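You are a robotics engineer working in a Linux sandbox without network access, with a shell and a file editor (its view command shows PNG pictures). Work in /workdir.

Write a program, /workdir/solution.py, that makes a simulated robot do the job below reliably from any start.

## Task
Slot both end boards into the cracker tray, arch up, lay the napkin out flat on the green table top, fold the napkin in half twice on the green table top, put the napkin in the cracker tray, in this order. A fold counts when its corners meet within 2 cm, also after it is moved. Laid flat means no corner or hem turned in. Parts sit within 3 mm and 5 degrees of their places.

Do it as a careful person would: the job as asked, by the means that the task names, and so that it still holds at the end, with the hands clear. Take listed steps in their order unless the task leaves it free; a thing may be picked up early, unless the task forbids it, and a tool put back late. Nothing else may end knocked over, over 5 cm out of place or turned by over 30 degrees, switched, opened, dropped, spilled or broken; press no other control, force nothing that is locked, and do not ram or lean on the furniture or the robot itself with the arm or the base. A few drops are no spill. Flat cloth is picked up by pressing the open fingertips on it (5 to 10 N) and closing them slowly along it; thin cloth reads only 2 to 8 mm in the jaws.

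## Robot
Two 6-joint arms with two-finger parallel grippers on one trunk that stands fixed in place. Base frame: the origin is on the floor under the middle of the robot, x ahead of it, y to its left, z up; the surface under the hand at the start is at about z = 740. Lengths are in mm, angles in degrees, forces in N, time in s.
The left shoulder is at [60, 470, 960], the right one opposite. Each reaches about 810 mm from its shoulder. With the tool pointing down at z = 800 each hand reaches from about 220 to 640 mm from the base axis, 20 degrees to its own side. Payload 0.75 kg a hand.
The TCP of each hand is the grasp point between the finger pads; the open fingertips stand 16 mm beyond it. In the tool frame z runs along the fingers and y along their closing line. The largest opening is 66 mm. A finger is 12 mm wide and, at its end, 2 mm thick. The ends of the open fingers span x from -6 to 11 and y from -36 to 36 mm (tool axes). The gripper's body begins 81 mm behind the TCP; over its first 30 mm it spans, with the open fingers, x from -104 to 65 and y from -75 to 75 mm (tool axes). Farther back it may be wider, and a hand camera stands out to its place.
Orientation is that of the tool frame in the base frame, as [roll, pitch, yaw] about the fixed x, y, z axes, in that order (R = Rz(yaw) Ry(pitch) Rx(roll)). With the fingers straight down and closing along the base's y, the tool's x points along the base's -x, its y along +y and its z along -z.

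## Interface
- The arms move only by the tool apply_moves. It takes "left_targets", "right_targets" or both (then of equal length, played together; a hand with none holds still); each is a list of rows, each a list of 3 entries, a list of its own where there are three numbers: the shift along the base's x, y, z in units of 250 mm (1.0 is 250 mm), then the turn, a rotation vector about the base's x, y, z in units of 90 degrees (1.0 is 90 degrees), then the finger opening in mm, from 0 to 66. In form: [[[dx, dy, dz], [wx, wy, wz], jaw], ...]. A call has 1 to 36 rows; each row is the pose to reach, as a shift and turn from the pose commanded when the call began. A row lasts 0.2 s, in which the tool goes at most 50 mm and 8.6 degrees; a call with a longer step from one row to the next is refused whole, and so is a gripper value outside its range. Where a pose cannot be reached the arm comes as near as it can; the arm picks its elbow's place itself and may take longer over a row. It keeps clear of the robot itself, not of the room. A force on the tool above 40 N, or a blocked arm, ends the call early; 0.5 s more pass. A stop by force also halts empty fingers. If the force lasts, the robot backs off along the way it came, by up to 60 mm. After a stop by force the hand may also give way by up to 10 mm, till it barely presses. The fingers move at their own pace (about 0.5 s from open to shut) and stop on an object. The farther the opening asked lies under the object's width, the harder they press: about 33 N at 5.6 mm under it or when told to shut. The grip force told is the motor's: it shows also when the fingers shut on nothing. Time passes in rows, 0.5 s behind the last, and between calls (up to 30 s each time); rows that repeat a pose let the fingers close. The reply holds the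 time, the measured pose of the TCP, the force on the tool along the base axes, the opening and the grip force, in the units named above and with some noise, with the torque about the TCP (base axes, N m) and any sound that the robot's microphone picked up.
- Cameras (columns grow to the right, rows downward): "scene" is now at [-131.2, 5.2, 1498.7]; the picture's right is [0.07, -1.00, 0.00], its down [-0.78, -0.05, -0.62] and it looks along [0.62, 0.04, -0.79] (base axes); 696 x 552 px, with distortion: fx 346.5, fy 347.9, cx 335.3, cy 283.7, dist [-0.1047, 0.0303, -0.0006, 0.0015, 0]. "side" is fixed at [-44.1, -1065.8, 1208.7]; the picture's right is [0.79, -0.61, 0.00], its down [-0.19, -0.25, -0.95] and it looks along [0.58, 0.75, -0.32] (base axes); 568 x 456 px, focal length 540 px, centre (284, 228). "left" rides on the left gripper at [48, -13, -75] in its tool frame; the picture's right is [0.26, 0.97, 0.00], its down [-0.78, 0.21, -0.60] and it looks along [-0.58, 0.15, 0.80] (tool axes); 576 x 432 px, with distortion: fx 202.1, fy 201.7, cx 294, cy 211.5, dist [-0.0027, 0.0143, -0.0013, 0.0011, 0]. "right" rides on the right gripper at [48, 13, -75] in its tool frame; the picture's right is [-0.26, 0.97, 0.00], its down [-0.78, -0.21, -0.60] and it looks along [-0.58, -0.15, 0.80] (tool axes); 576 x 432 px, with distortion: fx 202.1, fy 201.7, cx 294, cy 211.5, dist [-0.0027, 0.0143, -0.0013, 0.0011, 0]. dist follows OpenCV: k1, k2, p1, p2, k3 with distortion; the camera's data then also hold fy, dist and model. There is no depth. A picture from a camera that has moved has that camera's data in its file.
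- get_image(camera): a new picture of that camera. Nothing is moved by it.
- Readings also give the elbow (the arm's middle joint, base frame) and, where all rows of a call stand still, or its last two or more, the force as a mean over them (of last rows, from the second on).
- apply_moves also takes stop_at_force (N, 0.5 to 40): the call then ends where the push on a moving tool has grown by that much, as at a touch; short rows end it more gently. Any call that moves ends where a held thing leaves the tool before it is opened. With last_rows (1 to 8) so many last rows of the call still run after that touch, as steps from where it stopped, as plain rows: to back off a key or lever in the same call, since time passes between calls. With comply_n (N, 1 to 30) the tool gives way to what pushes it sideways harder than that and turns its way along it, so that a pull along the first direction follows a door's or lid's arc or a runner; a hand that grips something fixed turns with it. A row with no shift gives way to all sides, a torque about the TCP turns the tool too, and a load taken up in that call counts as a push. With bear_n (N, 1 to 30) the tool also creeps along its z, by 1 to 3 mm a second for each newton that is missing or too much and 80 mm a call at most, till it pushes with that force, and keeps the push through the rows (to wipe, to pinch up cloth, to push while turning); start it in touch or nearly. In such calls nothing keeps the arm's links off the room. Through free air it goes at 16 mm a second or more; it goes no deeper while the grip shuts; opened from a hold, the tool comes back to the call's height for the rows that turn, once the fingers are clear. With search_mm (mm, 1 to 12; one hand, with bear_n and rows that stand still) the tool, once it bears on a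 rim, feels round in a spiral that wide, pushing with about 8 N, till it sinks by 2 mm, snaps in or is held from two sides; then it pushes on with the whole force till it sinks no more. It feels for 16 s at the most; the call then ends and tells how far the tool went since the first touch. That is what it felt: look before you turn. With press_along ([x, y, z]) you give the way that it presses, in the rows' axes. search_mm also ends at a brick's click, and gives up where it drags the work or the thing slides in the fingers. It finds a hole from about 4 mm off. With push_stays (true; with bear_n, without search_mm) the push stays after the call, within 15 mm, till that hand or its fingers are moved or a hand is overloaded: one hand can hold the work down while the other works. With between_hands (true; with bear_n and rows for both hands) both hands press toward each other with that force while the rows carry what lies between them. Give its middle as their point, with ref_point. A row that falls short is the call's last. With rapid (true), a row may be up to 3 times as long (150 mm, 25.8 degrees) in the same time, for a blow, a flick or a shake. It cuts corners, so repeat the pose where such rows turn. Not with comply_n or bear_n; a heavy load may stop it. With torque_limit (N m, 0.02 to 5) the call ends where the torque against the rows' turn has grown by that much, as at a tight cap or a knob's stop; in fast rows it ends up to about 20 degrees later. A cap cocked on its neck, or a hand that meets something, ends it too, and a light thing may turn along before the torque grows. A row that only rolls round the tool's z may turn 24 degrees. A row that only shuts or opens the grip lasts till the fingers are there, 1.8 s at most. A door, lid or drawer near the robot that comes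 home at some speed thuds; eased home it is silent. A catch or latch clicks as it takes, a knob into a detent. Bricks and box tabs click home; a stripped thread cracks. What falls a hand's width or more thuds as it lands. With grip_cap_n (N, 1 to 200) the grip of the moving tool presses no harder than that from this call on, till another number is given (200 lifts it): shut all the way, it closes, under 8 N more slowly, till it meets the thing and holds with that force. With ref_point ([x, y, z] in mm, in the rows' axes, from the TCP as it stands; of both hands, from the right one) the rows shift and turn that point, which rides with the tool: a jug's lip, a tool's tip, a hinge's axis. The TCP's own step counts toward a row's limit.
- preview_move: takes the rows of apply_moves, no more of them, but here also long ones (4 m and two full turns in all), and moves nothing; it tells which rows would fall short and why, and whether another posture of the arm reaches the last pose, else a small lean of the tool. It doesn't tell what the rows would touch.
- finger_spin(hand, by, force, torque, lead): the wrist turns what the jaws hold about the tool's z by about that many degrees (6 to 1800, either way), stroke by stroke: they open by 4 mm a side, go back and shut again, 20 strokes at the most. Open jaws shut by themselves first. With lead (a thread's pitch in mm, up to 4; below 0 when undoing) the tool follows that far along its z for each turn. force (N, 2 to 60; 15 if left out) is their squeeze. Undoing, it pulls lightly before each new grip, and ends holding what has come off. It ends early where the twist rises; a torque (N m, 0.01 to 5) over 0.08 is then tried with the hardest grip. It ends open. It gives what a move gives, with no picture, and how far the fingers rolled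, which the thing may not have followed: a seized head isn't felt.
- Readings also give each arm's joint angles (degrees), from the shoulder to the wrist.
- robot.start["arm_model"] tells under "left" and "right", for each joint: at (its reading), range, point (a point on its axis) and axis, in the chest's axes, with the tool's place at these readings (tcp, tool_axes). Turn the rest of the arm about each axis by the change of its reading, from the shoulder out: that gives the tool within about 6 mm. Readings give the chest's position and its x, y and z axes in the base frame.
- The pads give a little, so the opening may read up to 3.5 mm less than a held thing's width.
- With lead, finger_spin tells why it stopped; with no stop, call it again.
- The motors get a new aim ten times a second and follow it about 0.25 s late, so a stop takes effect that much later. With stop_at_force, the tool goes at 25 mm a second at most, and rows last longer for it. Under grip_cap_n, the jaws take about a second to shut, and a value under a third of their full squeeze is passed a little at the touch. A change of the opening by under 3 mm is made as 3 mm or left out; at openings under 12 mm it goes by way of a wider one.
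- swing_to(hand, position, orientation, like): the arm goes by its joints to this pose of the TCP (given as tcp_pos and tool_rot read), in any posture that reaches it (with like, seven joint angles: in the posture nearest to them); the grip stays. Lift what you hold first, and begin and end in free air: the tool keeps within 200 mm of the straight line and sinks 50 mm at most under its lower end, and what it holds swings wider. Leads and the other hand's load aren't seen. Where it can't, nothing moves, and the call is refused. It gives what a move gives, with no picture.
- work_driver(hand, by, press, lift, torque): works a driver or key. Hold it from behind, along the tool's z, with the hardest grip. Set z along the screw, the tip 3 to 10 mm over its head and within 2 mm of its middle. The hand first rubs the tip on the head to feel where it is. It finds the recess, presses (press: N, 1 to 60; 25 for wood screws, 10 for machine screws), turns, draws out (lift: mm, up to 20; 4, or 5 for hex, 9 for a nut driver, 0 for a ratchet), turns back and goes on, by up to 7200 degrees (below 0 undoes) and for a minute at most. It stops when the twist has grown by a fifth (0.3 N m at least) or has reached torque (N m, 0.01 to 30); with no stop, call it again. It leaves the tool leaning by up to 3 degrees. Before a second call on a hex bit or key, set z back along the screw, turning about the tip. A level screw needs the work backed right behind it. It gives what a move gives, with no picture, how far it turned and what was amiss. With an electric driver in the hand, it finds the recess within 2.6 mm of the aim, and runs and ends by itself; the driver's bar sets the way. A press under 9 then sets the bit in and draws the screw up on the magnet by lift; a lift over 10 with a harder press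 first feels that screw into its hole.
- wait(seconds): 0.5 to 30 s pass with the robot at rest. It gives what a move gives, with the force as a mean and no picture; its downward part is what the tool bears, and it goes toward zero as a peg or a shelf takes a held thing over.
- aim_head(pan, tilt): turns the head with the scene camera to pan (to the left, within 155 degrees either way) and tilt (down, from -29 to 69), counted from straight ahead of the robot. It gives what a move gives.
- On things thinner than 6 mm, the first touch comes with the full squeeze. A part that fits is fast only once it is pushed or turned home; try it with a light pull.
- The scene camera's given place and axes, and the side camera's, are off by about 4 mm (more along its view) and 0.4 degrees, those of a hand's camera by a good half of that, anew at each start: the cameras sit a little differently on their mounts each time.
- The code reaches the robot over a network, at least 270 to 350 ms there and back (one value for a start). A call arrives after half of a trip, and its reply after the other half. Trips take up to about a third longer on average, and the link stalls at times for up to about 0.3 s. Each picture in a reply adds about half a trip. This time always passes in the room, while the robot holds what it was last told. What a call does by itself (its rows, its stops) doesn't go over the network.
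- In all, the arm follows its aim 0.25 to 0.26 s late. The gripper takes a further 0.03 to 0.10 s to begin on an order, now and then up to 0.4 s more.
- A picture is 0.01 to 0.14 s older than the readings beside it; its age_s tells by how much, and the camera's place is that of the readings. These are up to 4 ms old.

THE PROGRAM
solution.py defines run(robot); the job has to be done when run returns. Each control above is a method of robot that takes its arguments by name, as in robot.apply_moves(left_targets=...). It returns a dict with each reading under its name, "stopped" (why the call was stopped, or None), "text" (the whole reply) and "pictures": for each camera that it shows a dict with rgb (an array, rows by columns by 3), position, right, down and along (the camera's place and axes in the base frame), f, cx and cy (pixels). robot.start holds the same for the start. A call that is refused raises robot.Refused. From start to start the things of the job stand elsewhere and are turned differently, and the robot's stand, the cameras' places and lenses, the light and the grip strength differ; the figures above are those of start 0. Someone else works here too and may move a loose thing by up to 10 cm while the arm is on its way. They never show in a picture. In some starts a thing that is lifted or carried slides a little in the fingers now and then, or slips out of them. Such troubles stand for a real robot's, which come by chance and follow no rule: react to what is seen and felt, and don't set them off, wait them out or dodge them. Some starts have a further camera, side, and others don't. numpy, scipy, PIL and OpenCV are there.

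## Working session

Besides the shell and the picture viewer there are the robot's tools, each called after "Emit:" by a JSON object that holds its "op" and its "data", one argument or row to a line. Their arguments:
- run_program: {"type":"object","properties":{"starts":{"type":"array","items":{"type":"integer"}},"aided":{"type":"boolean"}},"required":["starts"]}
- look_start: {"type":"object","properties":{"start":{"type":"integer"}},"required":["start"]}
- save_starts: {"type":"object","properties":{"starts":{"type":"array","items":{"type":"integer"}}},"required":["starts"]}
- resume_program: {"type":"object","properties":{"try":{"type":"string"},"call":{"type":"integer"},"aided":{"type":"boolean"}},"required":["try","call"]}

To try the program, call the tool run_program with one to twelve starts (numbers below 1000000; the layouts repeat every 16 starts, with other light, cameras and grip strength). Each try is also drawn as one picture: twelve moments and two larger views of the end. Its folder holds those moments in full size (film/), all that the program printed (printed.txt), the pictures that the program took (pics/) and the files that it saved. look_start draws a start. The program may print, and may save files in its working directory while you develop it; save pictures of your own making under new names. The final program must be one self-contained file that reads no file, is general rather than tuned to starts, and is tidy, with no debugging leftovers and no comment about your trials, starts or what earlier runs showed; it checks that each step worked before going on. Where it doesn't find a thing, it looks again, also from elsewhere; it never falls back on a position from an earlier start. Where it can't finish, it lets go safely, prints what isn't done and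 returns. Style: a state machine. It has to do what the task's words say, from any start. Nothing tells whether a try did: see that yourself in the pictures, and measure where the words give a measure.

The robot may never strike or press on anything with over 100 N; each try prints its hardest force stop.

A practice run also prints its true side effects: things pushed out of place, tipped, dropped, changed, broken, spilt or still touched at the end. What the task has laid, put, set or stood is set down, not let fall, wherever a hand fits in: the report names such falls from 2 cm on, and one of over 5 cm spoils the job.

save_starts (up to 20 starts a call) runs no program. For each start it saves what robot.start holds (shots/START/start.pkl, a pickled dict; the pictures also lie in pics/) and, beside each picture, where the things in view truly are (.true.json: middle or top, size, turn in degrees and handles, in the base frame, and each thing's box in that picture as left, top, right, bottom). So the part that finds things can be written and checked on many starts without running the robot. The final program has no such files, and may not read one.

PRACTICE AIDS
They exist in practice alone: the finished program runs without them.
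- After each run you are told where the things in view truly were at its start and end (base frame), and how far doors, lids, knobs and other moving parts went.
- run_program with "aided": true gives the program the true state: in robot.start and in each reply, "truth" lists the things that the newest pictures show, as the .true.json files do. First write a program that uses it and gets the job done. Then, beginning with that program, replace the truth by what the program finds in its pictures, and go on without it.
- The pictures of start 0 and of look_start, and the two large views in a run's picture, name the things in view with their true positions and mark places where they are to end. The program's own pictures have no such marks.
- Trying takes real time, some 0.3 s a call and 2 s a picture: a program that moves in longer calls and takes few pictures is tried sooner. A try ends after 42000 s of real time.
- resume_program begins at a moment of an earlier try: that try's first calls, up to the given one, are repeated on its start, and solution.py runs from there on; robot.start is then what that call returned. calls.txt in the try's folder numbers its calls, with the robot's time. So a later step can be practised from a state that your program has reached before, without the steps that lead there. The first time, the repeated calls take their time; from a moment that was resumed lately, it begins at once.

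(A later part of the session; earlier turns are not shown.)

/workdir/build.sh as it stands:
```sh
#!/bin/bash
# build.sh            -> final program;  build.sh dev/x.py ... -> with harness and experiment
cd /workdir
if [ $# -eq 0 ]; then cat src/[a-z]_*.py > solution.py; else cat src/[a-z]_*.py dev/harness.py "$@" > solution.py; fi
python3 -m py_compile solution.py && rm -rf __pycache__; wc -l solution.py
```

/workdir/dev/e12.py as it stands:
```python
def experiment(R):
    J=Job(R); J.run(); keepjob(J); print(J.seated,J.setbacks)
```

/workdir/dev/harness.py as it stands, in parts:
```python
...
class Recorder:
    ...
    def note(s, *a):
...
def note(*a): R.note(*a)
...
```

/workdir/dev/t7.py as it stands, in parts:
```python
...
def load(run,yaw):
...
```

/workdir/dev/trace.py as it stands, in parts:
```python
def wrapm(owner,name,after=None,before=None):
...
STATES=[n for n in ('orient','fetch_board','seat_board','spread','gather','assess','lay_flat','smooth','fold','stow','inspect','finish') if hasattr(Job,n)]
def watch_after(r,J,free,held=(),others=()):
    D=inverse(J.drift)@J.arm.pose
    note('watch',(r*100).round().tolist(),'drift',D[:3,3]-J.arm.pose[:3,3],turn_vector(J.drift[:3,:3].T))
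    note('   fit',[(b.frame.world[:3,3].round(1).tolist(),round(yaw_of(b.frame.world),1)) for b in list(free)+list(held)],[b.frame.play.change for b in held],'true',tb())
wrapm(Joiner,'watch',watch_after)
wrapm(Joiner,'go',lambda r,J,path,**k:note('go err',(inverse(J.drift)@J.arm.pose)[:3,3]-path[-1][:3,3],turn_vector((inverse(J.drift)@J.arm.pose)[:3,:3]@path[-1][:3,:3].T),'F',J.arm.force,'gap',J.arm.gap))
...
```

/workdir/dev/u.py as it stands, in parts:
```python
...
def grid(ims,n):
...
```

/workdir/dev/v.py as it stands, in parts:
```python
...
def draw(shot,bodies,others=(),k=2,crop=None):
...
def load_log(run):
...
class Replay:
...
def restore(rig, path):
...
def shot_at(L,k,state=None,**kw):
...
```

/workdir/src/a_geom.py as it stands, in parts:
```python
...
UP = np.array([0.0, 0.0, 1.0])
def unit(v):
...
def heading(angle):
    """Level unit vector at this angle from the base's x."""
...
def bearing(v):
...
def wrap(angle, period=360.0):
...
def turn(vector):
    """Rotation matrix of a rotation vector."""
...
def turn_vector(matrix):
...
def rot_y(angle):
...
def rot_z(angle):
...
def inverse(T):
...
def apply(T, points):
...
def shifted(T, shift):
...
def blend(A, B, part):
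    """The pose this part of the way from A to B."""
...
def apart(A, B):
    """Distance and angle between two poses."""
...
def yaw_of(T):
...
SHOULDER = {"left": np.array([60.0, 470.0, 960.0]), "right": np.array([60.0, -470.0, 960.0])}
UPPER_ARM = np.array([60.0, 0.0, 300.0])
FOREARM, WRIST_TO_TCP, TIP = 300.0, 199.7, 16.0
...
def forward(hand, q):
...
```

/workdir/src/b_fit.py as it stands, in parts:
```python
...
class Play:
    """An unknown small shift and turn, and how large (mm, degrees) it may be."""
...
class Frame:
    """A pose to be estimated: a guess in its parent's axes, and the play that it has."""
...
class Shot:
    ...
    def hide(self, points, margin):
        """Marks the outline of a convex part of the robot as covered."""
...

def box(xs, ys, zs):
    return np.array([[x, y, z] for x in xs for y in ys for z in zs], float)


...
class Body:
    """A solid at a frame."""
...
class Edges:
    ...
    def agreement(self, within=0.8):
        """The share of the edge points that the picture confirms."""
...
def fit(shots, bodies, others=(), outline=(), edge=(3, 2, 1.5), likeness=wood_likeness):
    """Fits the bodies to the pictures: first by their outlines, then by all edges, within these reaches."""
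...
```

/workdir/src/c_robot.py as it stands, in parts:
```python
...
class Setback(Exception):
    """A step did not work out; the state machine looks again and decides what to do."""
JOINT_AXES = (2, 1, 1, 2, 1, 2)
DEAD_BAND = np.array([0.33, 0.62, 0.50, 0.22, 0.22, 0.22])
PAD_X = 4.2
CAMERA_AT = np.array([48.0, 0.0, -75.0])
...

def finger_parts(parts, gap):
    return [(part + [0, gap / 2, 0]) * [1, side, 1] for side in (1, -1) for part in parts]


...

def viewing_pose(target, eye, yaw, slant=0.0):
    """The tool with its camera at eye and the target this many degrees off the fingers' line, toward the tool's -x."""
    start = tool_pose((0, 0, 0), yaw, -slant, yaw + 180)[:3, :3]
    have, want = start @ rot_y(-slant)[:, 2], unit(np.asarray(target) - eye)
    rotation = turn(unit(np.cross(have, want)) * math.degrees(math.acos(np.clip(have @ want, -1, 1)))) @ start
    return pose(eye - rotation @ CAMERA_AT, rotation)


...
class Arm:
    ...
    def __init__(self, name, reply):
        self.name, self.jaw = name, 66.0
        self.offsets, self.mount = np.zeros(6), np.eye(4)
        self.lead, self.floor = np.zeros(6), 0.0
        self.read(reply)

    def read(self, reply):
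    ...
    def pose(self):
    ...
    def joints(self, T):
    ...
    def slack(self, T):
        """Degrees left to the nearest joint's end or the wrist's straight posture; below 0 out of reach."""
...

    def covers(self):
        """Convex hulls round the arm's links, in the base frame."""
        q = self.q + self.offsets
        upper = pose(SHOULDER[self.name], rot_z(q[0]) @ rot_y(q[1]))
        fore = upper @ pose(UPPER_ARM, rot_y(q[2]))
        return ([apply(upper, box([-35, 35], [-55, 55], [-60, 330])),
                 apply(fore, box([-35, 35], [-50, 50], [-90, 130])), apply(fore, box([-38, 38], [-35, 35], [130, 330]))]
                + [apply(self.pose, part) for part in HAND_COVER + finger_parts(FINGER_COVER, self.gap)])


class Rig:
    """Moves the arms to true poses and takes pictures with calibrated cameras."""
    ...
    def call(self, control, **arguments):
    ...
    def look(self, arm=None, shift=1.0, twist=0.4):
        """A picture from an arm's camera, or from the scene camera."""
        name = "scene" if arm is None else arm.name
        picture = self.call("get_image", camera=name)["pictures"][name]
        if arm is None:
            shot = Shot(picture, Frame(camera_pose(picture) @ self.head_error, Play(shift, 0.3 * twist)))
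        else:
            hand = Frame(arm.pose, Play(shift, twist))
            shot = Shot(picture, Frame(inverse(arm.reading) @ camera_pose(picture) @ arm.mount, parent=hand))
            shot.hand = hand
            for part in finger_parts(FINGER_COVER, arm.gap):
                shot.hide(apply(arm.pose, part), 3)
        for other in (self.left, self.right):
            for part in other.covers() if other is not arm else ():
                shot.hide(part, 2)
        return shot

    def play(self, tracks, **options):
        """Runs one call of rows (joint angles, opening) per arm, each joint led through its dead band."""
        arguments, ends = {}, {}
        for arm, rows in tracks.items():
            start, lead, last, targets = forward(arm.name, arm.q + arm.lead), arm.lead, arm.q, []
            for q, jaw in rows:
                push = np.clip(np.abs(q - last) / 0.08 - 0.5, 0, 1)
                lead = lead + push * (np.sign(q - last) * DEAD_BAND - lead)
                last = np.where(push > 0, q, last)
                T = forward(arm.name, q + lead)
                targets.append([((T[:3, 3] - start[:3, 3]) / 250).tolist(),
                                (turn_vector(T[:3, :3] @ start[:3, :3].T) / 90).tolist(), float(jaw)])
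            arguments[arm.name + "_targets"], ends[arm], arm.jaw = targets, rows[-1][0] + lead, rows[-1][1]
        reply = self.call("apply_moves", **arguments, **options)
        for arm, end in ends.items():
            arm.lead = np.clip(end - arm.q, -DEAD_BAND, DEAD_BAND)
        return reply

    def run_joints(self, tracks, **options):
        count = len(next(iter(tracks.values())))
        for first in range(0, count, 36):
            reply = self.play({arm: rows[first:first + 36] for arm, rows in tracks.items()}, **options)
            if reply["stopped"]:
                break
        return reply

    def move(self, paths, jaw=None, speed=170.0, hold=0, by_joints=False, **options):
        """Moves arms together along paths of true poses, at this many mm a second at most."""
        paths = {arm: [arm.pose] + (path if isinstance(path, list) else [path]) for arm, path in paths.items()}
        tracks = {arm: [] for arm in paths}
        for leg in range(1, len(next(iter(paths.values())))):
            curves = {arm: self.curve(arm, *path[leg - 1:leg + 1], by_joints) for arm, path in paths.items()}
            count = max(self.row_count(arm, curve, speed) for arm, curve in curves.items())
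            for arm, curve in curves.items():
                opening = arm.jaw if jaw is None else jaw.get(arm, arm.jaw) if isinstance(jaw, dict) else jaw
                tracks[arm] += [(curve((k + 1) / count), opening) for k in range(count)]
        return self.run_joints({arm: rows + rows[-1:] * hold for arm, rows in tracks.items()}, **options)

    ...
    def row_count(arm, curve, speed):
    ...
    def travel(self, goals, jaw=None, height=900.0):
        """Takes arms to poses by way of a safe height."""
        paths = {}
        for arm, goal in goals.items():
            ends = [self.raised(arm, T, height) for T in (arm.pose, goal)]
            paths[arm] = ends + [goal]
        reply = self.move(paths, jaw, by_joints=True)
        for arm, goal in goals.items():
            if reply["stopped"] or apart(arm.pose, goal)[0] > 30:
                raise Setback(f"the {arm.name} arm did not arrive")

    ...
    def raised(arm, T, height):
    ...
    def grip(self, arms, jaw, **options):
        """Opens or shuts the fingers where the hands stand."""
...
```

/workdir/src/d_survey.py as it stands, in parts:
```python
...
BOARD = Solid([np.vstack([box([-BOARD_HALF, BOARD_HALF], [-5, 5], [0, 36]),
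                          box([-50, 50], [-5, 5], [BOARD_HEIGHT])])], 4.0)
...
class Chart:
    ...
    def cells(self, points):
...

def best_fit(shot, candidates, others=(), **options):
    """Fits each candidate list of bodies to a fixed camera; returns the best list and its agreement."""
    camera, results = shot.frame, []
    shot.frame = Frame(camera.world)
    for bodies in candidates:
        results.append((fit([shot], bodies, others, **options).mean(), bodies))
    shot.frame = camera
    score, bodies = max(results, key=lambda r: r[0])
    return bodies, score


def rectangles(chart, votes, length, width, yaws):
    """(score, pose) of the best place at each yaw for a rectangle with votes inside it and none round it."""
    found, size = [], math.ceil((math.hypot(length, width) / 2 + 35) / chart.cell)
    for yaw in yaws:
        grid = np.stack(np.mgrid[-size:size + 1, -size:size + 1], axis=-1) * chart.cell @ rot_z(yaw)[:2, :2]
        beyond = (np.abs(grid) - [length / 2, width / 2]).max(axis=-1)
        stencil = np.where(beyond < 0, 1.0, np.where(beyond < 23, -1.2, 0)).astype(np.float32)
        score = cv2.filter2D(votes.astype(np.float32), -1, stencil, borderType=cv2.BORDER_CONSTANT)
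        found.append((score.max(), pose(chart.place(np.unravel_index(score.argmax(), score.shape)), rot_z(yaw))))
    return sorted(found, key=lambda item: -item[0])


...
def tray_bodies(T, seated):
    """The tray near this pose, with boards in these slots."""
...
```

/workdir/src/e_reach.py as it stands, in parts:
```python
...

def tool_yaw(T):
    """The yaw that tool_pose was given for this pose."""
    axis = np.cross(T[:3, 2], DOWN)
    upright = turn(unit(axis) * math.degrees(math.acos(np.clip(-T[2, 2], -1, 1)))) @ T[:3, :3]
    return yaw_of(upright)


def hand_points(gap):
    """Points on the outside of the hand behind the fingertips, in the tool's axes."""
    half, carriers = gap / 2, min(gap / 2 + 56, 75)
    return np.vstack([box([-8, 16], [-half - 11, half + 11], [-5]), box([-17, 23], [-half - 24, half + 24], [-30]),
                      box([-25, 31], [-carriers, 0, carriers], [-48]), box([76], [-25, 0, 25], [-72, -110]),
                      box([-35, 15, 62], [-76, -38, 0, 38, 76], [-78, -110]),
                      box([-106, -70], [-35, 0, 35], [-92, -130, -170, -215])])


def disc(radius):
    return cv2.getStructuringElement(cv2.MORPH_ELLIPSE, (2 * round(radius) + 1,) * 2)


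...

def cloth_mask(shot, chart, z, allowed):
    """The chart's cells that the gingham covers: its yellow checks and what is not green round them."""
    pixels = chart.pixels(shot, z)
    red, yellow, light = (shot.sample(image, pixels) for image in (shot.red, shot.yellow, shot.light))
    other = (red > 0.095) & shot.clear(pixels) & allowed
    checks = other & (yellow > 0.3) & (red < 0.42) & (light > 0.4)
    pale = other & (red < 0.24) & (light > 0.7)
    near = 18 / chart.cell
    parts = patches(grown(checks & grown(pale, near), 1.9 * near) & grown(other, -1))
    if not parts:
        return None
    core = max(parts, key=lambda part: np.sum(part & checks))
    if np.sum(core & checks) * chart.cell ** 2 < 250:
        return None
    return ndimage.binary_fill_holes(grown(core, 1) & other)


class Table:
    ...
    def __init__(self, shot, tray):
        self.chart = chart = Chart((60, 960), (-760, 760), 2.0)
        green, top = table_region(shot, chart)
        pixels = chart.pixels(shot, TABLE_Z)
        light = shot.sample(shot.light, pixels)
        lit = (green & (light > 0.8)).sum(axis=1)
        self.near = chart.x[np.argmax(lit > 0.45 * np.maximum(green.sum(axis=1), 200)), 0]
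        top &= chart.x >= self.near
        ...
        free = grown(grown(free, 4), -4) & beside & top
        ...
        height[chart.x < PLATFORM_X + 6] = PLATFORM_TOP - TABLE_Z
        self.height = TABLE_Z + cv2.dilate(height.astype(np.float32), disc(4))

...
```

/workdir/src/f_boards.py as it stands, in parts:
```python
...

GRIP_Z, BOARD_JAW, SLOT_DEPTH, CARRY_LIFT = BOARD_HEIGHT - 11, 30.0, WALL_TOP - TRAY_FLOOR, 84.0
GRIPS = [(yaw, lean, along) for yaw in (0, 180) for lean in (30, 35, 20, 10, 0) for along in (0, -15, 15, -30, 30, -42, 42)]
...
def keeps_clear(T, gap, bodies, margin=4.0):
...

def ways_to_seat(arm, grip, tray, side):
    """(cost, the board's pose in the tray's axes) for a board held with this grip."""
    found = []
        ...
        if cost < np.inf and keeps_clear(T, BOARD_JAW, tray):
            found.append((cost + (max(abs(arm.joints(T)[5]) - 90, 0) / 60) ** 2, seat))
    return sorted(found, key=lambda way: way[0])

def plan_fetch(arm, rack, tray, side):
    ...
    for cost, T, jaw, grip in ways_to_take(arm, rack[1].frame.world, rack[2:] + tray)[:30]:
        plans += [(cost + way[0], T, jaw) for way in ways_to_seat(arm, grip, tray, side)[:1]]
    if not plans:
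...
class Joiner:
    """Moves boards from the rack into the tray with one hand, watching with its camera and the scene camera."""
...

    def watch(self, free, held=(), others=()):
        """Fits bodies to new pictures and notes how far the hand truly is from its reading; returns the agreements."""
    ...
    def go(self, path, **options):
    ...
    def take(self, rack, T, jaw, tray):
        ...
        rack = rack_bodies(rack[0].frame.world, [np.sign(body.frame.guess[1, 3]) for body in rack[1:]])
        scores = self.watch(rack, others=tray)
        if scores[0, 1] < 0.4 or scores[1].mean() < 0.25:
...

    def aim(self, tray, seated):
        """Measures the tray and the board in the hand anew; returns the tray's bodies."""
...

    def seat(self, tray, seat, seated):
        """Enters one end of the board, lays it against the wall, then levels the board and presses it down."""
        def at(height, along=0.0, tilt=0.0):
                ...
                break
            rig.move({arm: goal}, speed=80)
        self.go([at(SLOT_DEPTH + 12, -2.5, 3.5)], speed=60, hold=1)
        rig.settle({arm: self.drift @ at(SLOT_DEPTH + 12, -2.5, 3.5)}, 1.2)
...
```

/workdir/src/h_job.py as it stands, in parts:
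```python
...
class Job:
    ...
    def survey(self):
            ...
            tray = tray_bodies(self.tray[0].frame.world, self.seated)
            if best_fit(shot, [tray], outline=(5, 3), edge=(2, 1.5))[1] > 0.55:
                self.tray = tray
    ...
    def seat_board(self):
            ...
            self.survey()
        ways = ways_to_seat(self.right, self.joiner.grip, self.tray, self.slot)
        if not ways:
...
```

```bash
cd /workdir && python3 - <<'E'
p='src/c_robot.py'; s=open(p).read()
s=s.replace("DEAD_BAND = np.array([0.33, 0.62, 0.50, 0.22, 0.22, 0.22])\n","")
s=s.replace('''def finger_parts(parts, gap):''','''def command_for(q, side):
    """What the soft joints must be told so as to stand at q, on this side (-1 to 1) of their dead bands."""
    upper = rot_y(q[1])
    fore = upper @ rot_y(q[2])
    levers = np.array([upper[0] @ UPPER_ARM, FOREARM * fore[0, 2],
                       WRIST_TO_TCP * (fore @ rot_z(q[3]) @ rot_y(q[4]))[0, 2]]) / FOREARM
    shoulder, elbow = levers @ [1.0, 0.7, 0.3], levers @ [0.0, 1.0, 0.45]
    return q - [0, shoulder, 0.68 * elbow, 0, 0, 0] + side * [0.25, 0.18 + 0.43 * abs(shoulder), 0.5, 0.15, 0.22, 0.2]


def finger_parts(parts, gap):''')
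s=s.replace("self.lead, self.floor = np.zeros(6), 0.0","self.side, self.floor = np.zeros(6), 0.0")
a=s.index("        arguments, ends = {}, {}"); b=s.index("    def run_joints")
s=s[:a]+'''        arguments, sides = {}, {}
        for arm, rows in tracks.items():
            start, side, last, targets = forward(arm.name, command_for(arm.q, arm.side)), arm.side, arm.q, []
            for q, jaw in rows:
                push = np.clip(np.abs(q - last) / 0.08 - 0.5, 0, 1)
                side, last = side + push * (np.sign(q - last) - side), np.where(push > 0, q, last)
                T = forward(arm.name, command_for(q, side))
                targets.append([((T[:3, 3] - start[:3, 3]) / 250).tolist(),
                                (turn_vector(T[:3, :3] @ start[:3, :3].T) / 90).tolist(), float(jaw)])
            arguments[arm.name + "_targets"], sides[arm], arm.jaw = targets, side, rows[-1][1]
        reply = self.call("apply_moves", **arguments, **options)
        for arm, side in sides.items():
            arm.side = side
        return reply

'''+s[b:]
s=s.replace('''            ends = [self.raised(arm, T, height) for T in (arm.pose, goal)]
            paths[arm] = ends + [goal]
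''','''            paths[arm] = arm.route(*(self.raised(arm, T, height) for T in (arm.pose, goal))) + [goal]
''')
s=s.replace('''    def covers(self):''','''    def route(self, A, B):
        """Poses from A to B that turn about the vertical, the way that the wrist allows."""
        a, b = self.joints(A), self.joints(B)
        likely = (b - a) @ [1, 0, 0, -0.5, 0, -1]
        swing, poses = likely + wrap(tool_yaw(B) - tool_yaw(A) - likely), [A]
        for part in (0.2, 0.4, 0.6, 0.8):
            T = blend(A @ pose(rotation=A[:3, :3].T @ rot_z(part * swing) @ A[:3, :3]),
                      B @ pose(rotation=B[:3, :3].T @ rot_z((part - 1) * swing) @ B[:3, :3]), part)
            inward, plain = heading(bearing(SHOULDER[self.name] - T[:3, 3])), a + part * (b - a)
            nearer = (shifted(T, inward * step) for step in (0, 15, 30, 60, 90))
            poses.append(next((P for P in nearer if self.slack(P) > 1 and np.abs(self.joints(P) - plain).max() < 60),
                              forward(self.name, plain + self.offsets)))
        return poses + [B]

    def covers(self):''')
s=s.replace('''def viewing_pose(''','''def tool_yaw(T):
    """The yaw that tool_pose was given for this pose."""
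    axis = np.cross(T[:3, 2], -UP)
    return yaw_of(turn(unit(axis) * math.degrees(math.acos(np.clip(-T[2, 2], -1, 1)))) @ T[:3, :3])


def viewing_pose(''')
s=s.replace('''                shot.hide(part, 2)
        return shot''','''                shot.hide(part, 2)
        shot.trim_hidden()
        return shot''')
s=s.replace('''            count = max(self.row_count(arm, curve, speed) for arm, curve in curves.items())
            for arm, curve in curves.items():''','''            count = max(self.row_count(arm, curve, speed) for arm, curve in curves.items())
            for arm, curve in curves.items():''')
open(p,'w').write(s)
p='src/e_reach.py'; s=open(p).read()
a=s.index('def tool_yaw'); b=s.index('def hand_points'); s=s[:a]+s[b:]
open(p,'w').write(s)
p='src/b_fit.py'; s=open(p).read()
s=s.replace('''

def box(xs, ys, zs):''','''
    def trim_hidden(self):
        """Frees the marked pixels that plainly do not show the robot's dark grey."""
        red = cv2.GaussianBlur(self.red, (0, 0), 1.0)
        grey = (self.hidden > 0) & ((np.abs(red - 0.16) < 0.115) | (self.light < 0.13))
        self.hidden &= 255 * grown(grown(grey, -2), 5).astype(np.uint8)


def grown(mask, cells):
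    """The mask grown, or shrunk, by this many cells."""
    disc = cv2.getStructuringElement(cv2.MORPH_ELLIPSE, (2 * round(abs(cells)) + 1,) * 2)
    return (cv2.dilate if cells > 0 else cv2.erode)(mask.astype(np.uint8), disc) > 0


def box(xs, ys, zs):''')
open(p,'w').write(s)
p='src/e_reach.py'; s=open(p).read()
a=s.index('def disc('); b=s.index('def cloth_mask'); s=s[:a]+s[b:]
s=s.replace("TABLE_Z + cv2.dilate(height.astype(np.float32), disc(4))","TABLE_Z + ndimage.maximum_filter(height, 7)")
open(p,'w').write(s)
E
sed -i 's/a\.lead/a.side/g' dev/harness.py dev/v.py dev/trace.py && cd dev && cat > t24.py <<'E'
from v import *
ims=[]
for run,k,st in [('017_start1',34,30),('017_start4',29,26),('017_start7',20,16),('017_start3',20,16),('017_start1',33,30),('017_start4',28,26)]:
    L=load_log(run); d=glob.glob(f'/workdir/runs/{run}*')[0]
    g,sh=shot_at(L,k,d+f'/state_{st}.pkl'); im=draw(sh,[],k=2 if sh.hand is None else 1)
    ims.append(im[250:682,700:1276] if sh.hand is None else im)
cv2.imwrite('/workdir/v/a.png',grid(ims,3))
E
python3 t24.py
```

```text
(no output)
```

View /workdir/v/a.png

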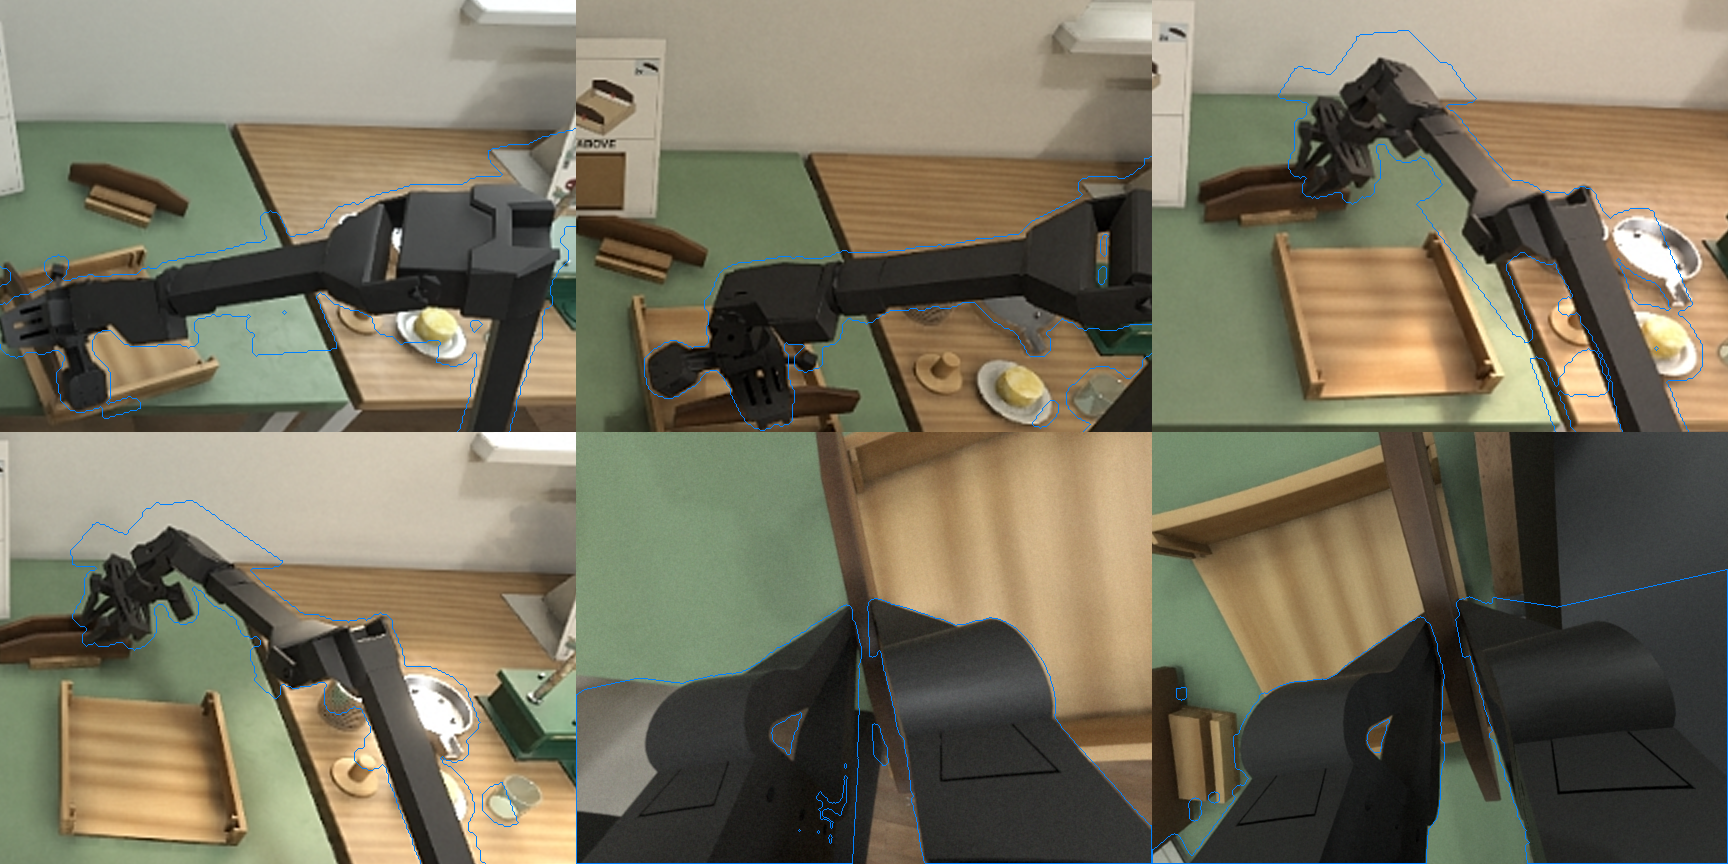

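```bash
cd /workdir && python3 - <<'E'
p='src/f_boards.py'; s=open(p).read()
s=s.replace("BOARD_HEIGHT - 11, 30.0","BOARD_HEIGHT - 13, 30.0")
s=s.replace('''def ways_to_seat(arm, grip, tray, side):
    """(cost, the board's pose in the tray's axes) for a board held with this grip."""''','''def ways_to_seat(arm, start, grip, tray, side):
    """(cost, the board's pose in the tray's axes) for a board held with this grip, coming from the start pose."""''')
s=s.replace('''            found.append((cost + (max(abs(arm.joints(T)[5]) - 90, 0) / 60) ** 2, seat))''','''            roll = arm.joints(T)[5]
            found.append((cost + (max(abs(roll) - 110, 0) / 50) ** 2 + abs(roll - arm.joints(start)[5]) / 150, seat))''')
s=s.replace("ways_to_seat(arm, grip, tray, side)[:1]","ways_to_seat(arm, T, grip, tray, side)[:1]")
a=s.index('    def watch('); b=s.index('    def go(')
s=s[:a]+'''    def look(self):
        return [self.rig.look(self.arm, 1.5, 0.5), self.rig.look()]

    def measure(self, shots, bodies, others=()):
        """Fits bodies to the pictures and notes how far the hand truly is from its reading; returns the agreements."""
        scores = fit(shots, bodies, others, outline=(9, 5), edge=(3, 2, 1.5))
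        self.drift = self.arm.pose @ inverse(shots[0].hand.world)
        return scores

'''+s[b:]
s=s.replace("scores = self.watch(rack, others=tray)","scores = self.measure(self.look(), rack, tray)")
a=s.index('    def aim('); b=s.index('    def seat(')
s=s[:a]+'''    def board_in_hand(self, shots, others):
        """The held board as the pictures show it: where it was gripped, or else where it has slid to."""
        best, at_pads = (0.0, None), pose(self.grip[:3, 3])
        for drop, tilt in itertools.product((0, 9, -9, 18), (0, 10, -10, 22, -22)):
            slid = inverse(self.grip) @ at_pads @ pose(-UP * drop, rot_y(tilt)) @ inverse(at_pads)
            board = Body(BOARD, Frame(slid, Play([5, 0.3, 4], [0.4, 3, 0.4]), Frame(self.arm.pose)))
            _, score = best_fit(shots, [[board]], others, outline=(9, 5), edge=(3, 2), likeness=board_likeness)
            best = max(best, (score, board.frame.local), key=lambda found: found[0])
            if score > 0.6:
                break
        if best[0] < 0.3:
            raise Setback("the board is not to be seen in the fingers")
        return Body(BOARD, Frame(best[1], Play([4, 0.3, 4], [0.4, 3, 0.4]), shots[0].hand))

    def aim(self, tray, seated):
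        """Measures the tray and the board in the hand anew; returns the tray's bodies."""
        shots, tray = self.look(), tray_bodies(tray[0].frame.world, seated)
        board = self.board_in_hand(shots, tray)
        scores = self.measure(shots, tray + [board])
        self.grip = inverse(board.frame.local)
        if scores[:, 0].min() < 0.35:
            raise Setback("the tray is not where it was")
        return tray

'''+s[b:]
s=s.replace('''            rig.move({arm: goal}, speed=80)
''','''            if not keeps_clear(at(0), BOARD_JAW, tray):
                raise Setback("the board has turned too far in the fingers")
            rig.move({arm: goal}, speed=80)
''')
open(p,'w').write(s)
p='src/d_survey.py'; s=open(p).read()
a=s.index('def best_fit'); b=s.index('def rectangles')
s=s[:a]+'''def best_fit(shots, candidates, others=(), **options):
    """Fits each candidate list of bodies to fixed cameras; returns the best list and its agreement."""
    cameras = [shot.frame for shot in shots]
    for shot in shots:
        shot.frame = Frame(shot.frame.world)
    results = [(fit(shots, bodies, others, **options).mean(), bodies) for bodies in candidates]
    for shot, camera in zip(shots, cameras):
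        shot.frame = camera
    score, bodies = max(results, key=lambda result: result[0])
    return bodies, score


'''+s[b:]
s=s.replace("best_fit(shot,","best_fit([shot],")
open(p,'w').write(s)
p='src/h_job.py'; s=open(p).read()
s=s.replace("best_fit(shot,","best_fit([shot],").replace("ways_to_seat(self.right, self.joiner.grip","ways_to_seat(self.right, self.right.pose, self.joiner.grip")
open(p,'w').write(s)
p='dev/trace.py'; s=open(p).read()
s=s.replace("def watch_after(r,J,free,held=(),others=()):","def watch_after(r,J,shots,free,others=()):\n    held=[b for b in free if b.frame.parent is shots[0].hand]").replace("list(free)+list(held)","free").replace("wrapm(Joiner,'watch'","wrapm(Joiner,'measure'")
s+='''wrapm(Rig,'travel',lambda r,g,goals,**k:note('travel err',*[(a.pose[:3,3]-T[:3,3],round(apart(a.pose,T)[1],1)) for a,T in goals.items()]))
'''
open(p,'w').write(s)
E
cd dev && cat > t25.py <<'E'
from v import *
import time
for run,k,st in [('017_start1',33,30),('017_start4',28,26),('017_start4',55,52)]:
    L=load_log(run); d=glob.glob(f'/workdir/runs/{run}*')[0]; S=pickle.load(open(d+f'/state_{st}.pkl','rb'))
    g=Rig(Replay(L,k-1)); restore(g,d+f'/state_{st}.pkl'); J=Joiner(g,g.right); J.grip=S['grip']
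    tr=[t for t in L[k][2]['truth'] if t['name']=='cracker tray' and 'centre' in t][0]
    T=S['tray']; T=pose(np.array(tr['centre'])+[4,2,0],rot_z(yaw_of(T)+wrap(tr['yaw']-yaw_of(T),180))); t=time.time()
    try: tray=J.aim(tray_bodies(T,S['vars']['seated']),S['vars']['seated'])
    except Setback as e: print(e)
    B=g.right.pose@inverse(J.grip); print(apply(B,[0,0,29]),B[2,0],J.grip[:3,3],[(t['centre'],t['tilt']) for t in L[k][2]['truth'] if t['name']=='end board'],time.time()-t)
E
python3 t25.py
```

```text
[392.83 -87.88 810.37] 0.00010519535858194895 [17.66  0.29 59.19] [([394.0, -87.0, 811.0], 0), ([737.0, -291.0, 775.0], 0)] 0.6139757633209229
[ 243.91 -268.12  853.  ] -0.06077228098184542 [ 4.73  0.55 43.65] [([238.0, -264.0, 854.0], 5), ([606.0, -149.0, 775.0], 0)] 0.2489619255065918
[ 471.28 -250.31  834.99] 0.3221850896013413 [ 3.53  0.3  36.32] [([228.0, -342.0, 777.0], 0), ([465.0, -250.0, 835.0], 19)] 0.42889952659606934
```

```bash
cd /workdir && ./build.sh dev/common.py dev/trace.py dev/e12.py
```

```text
1651 solution.py
```

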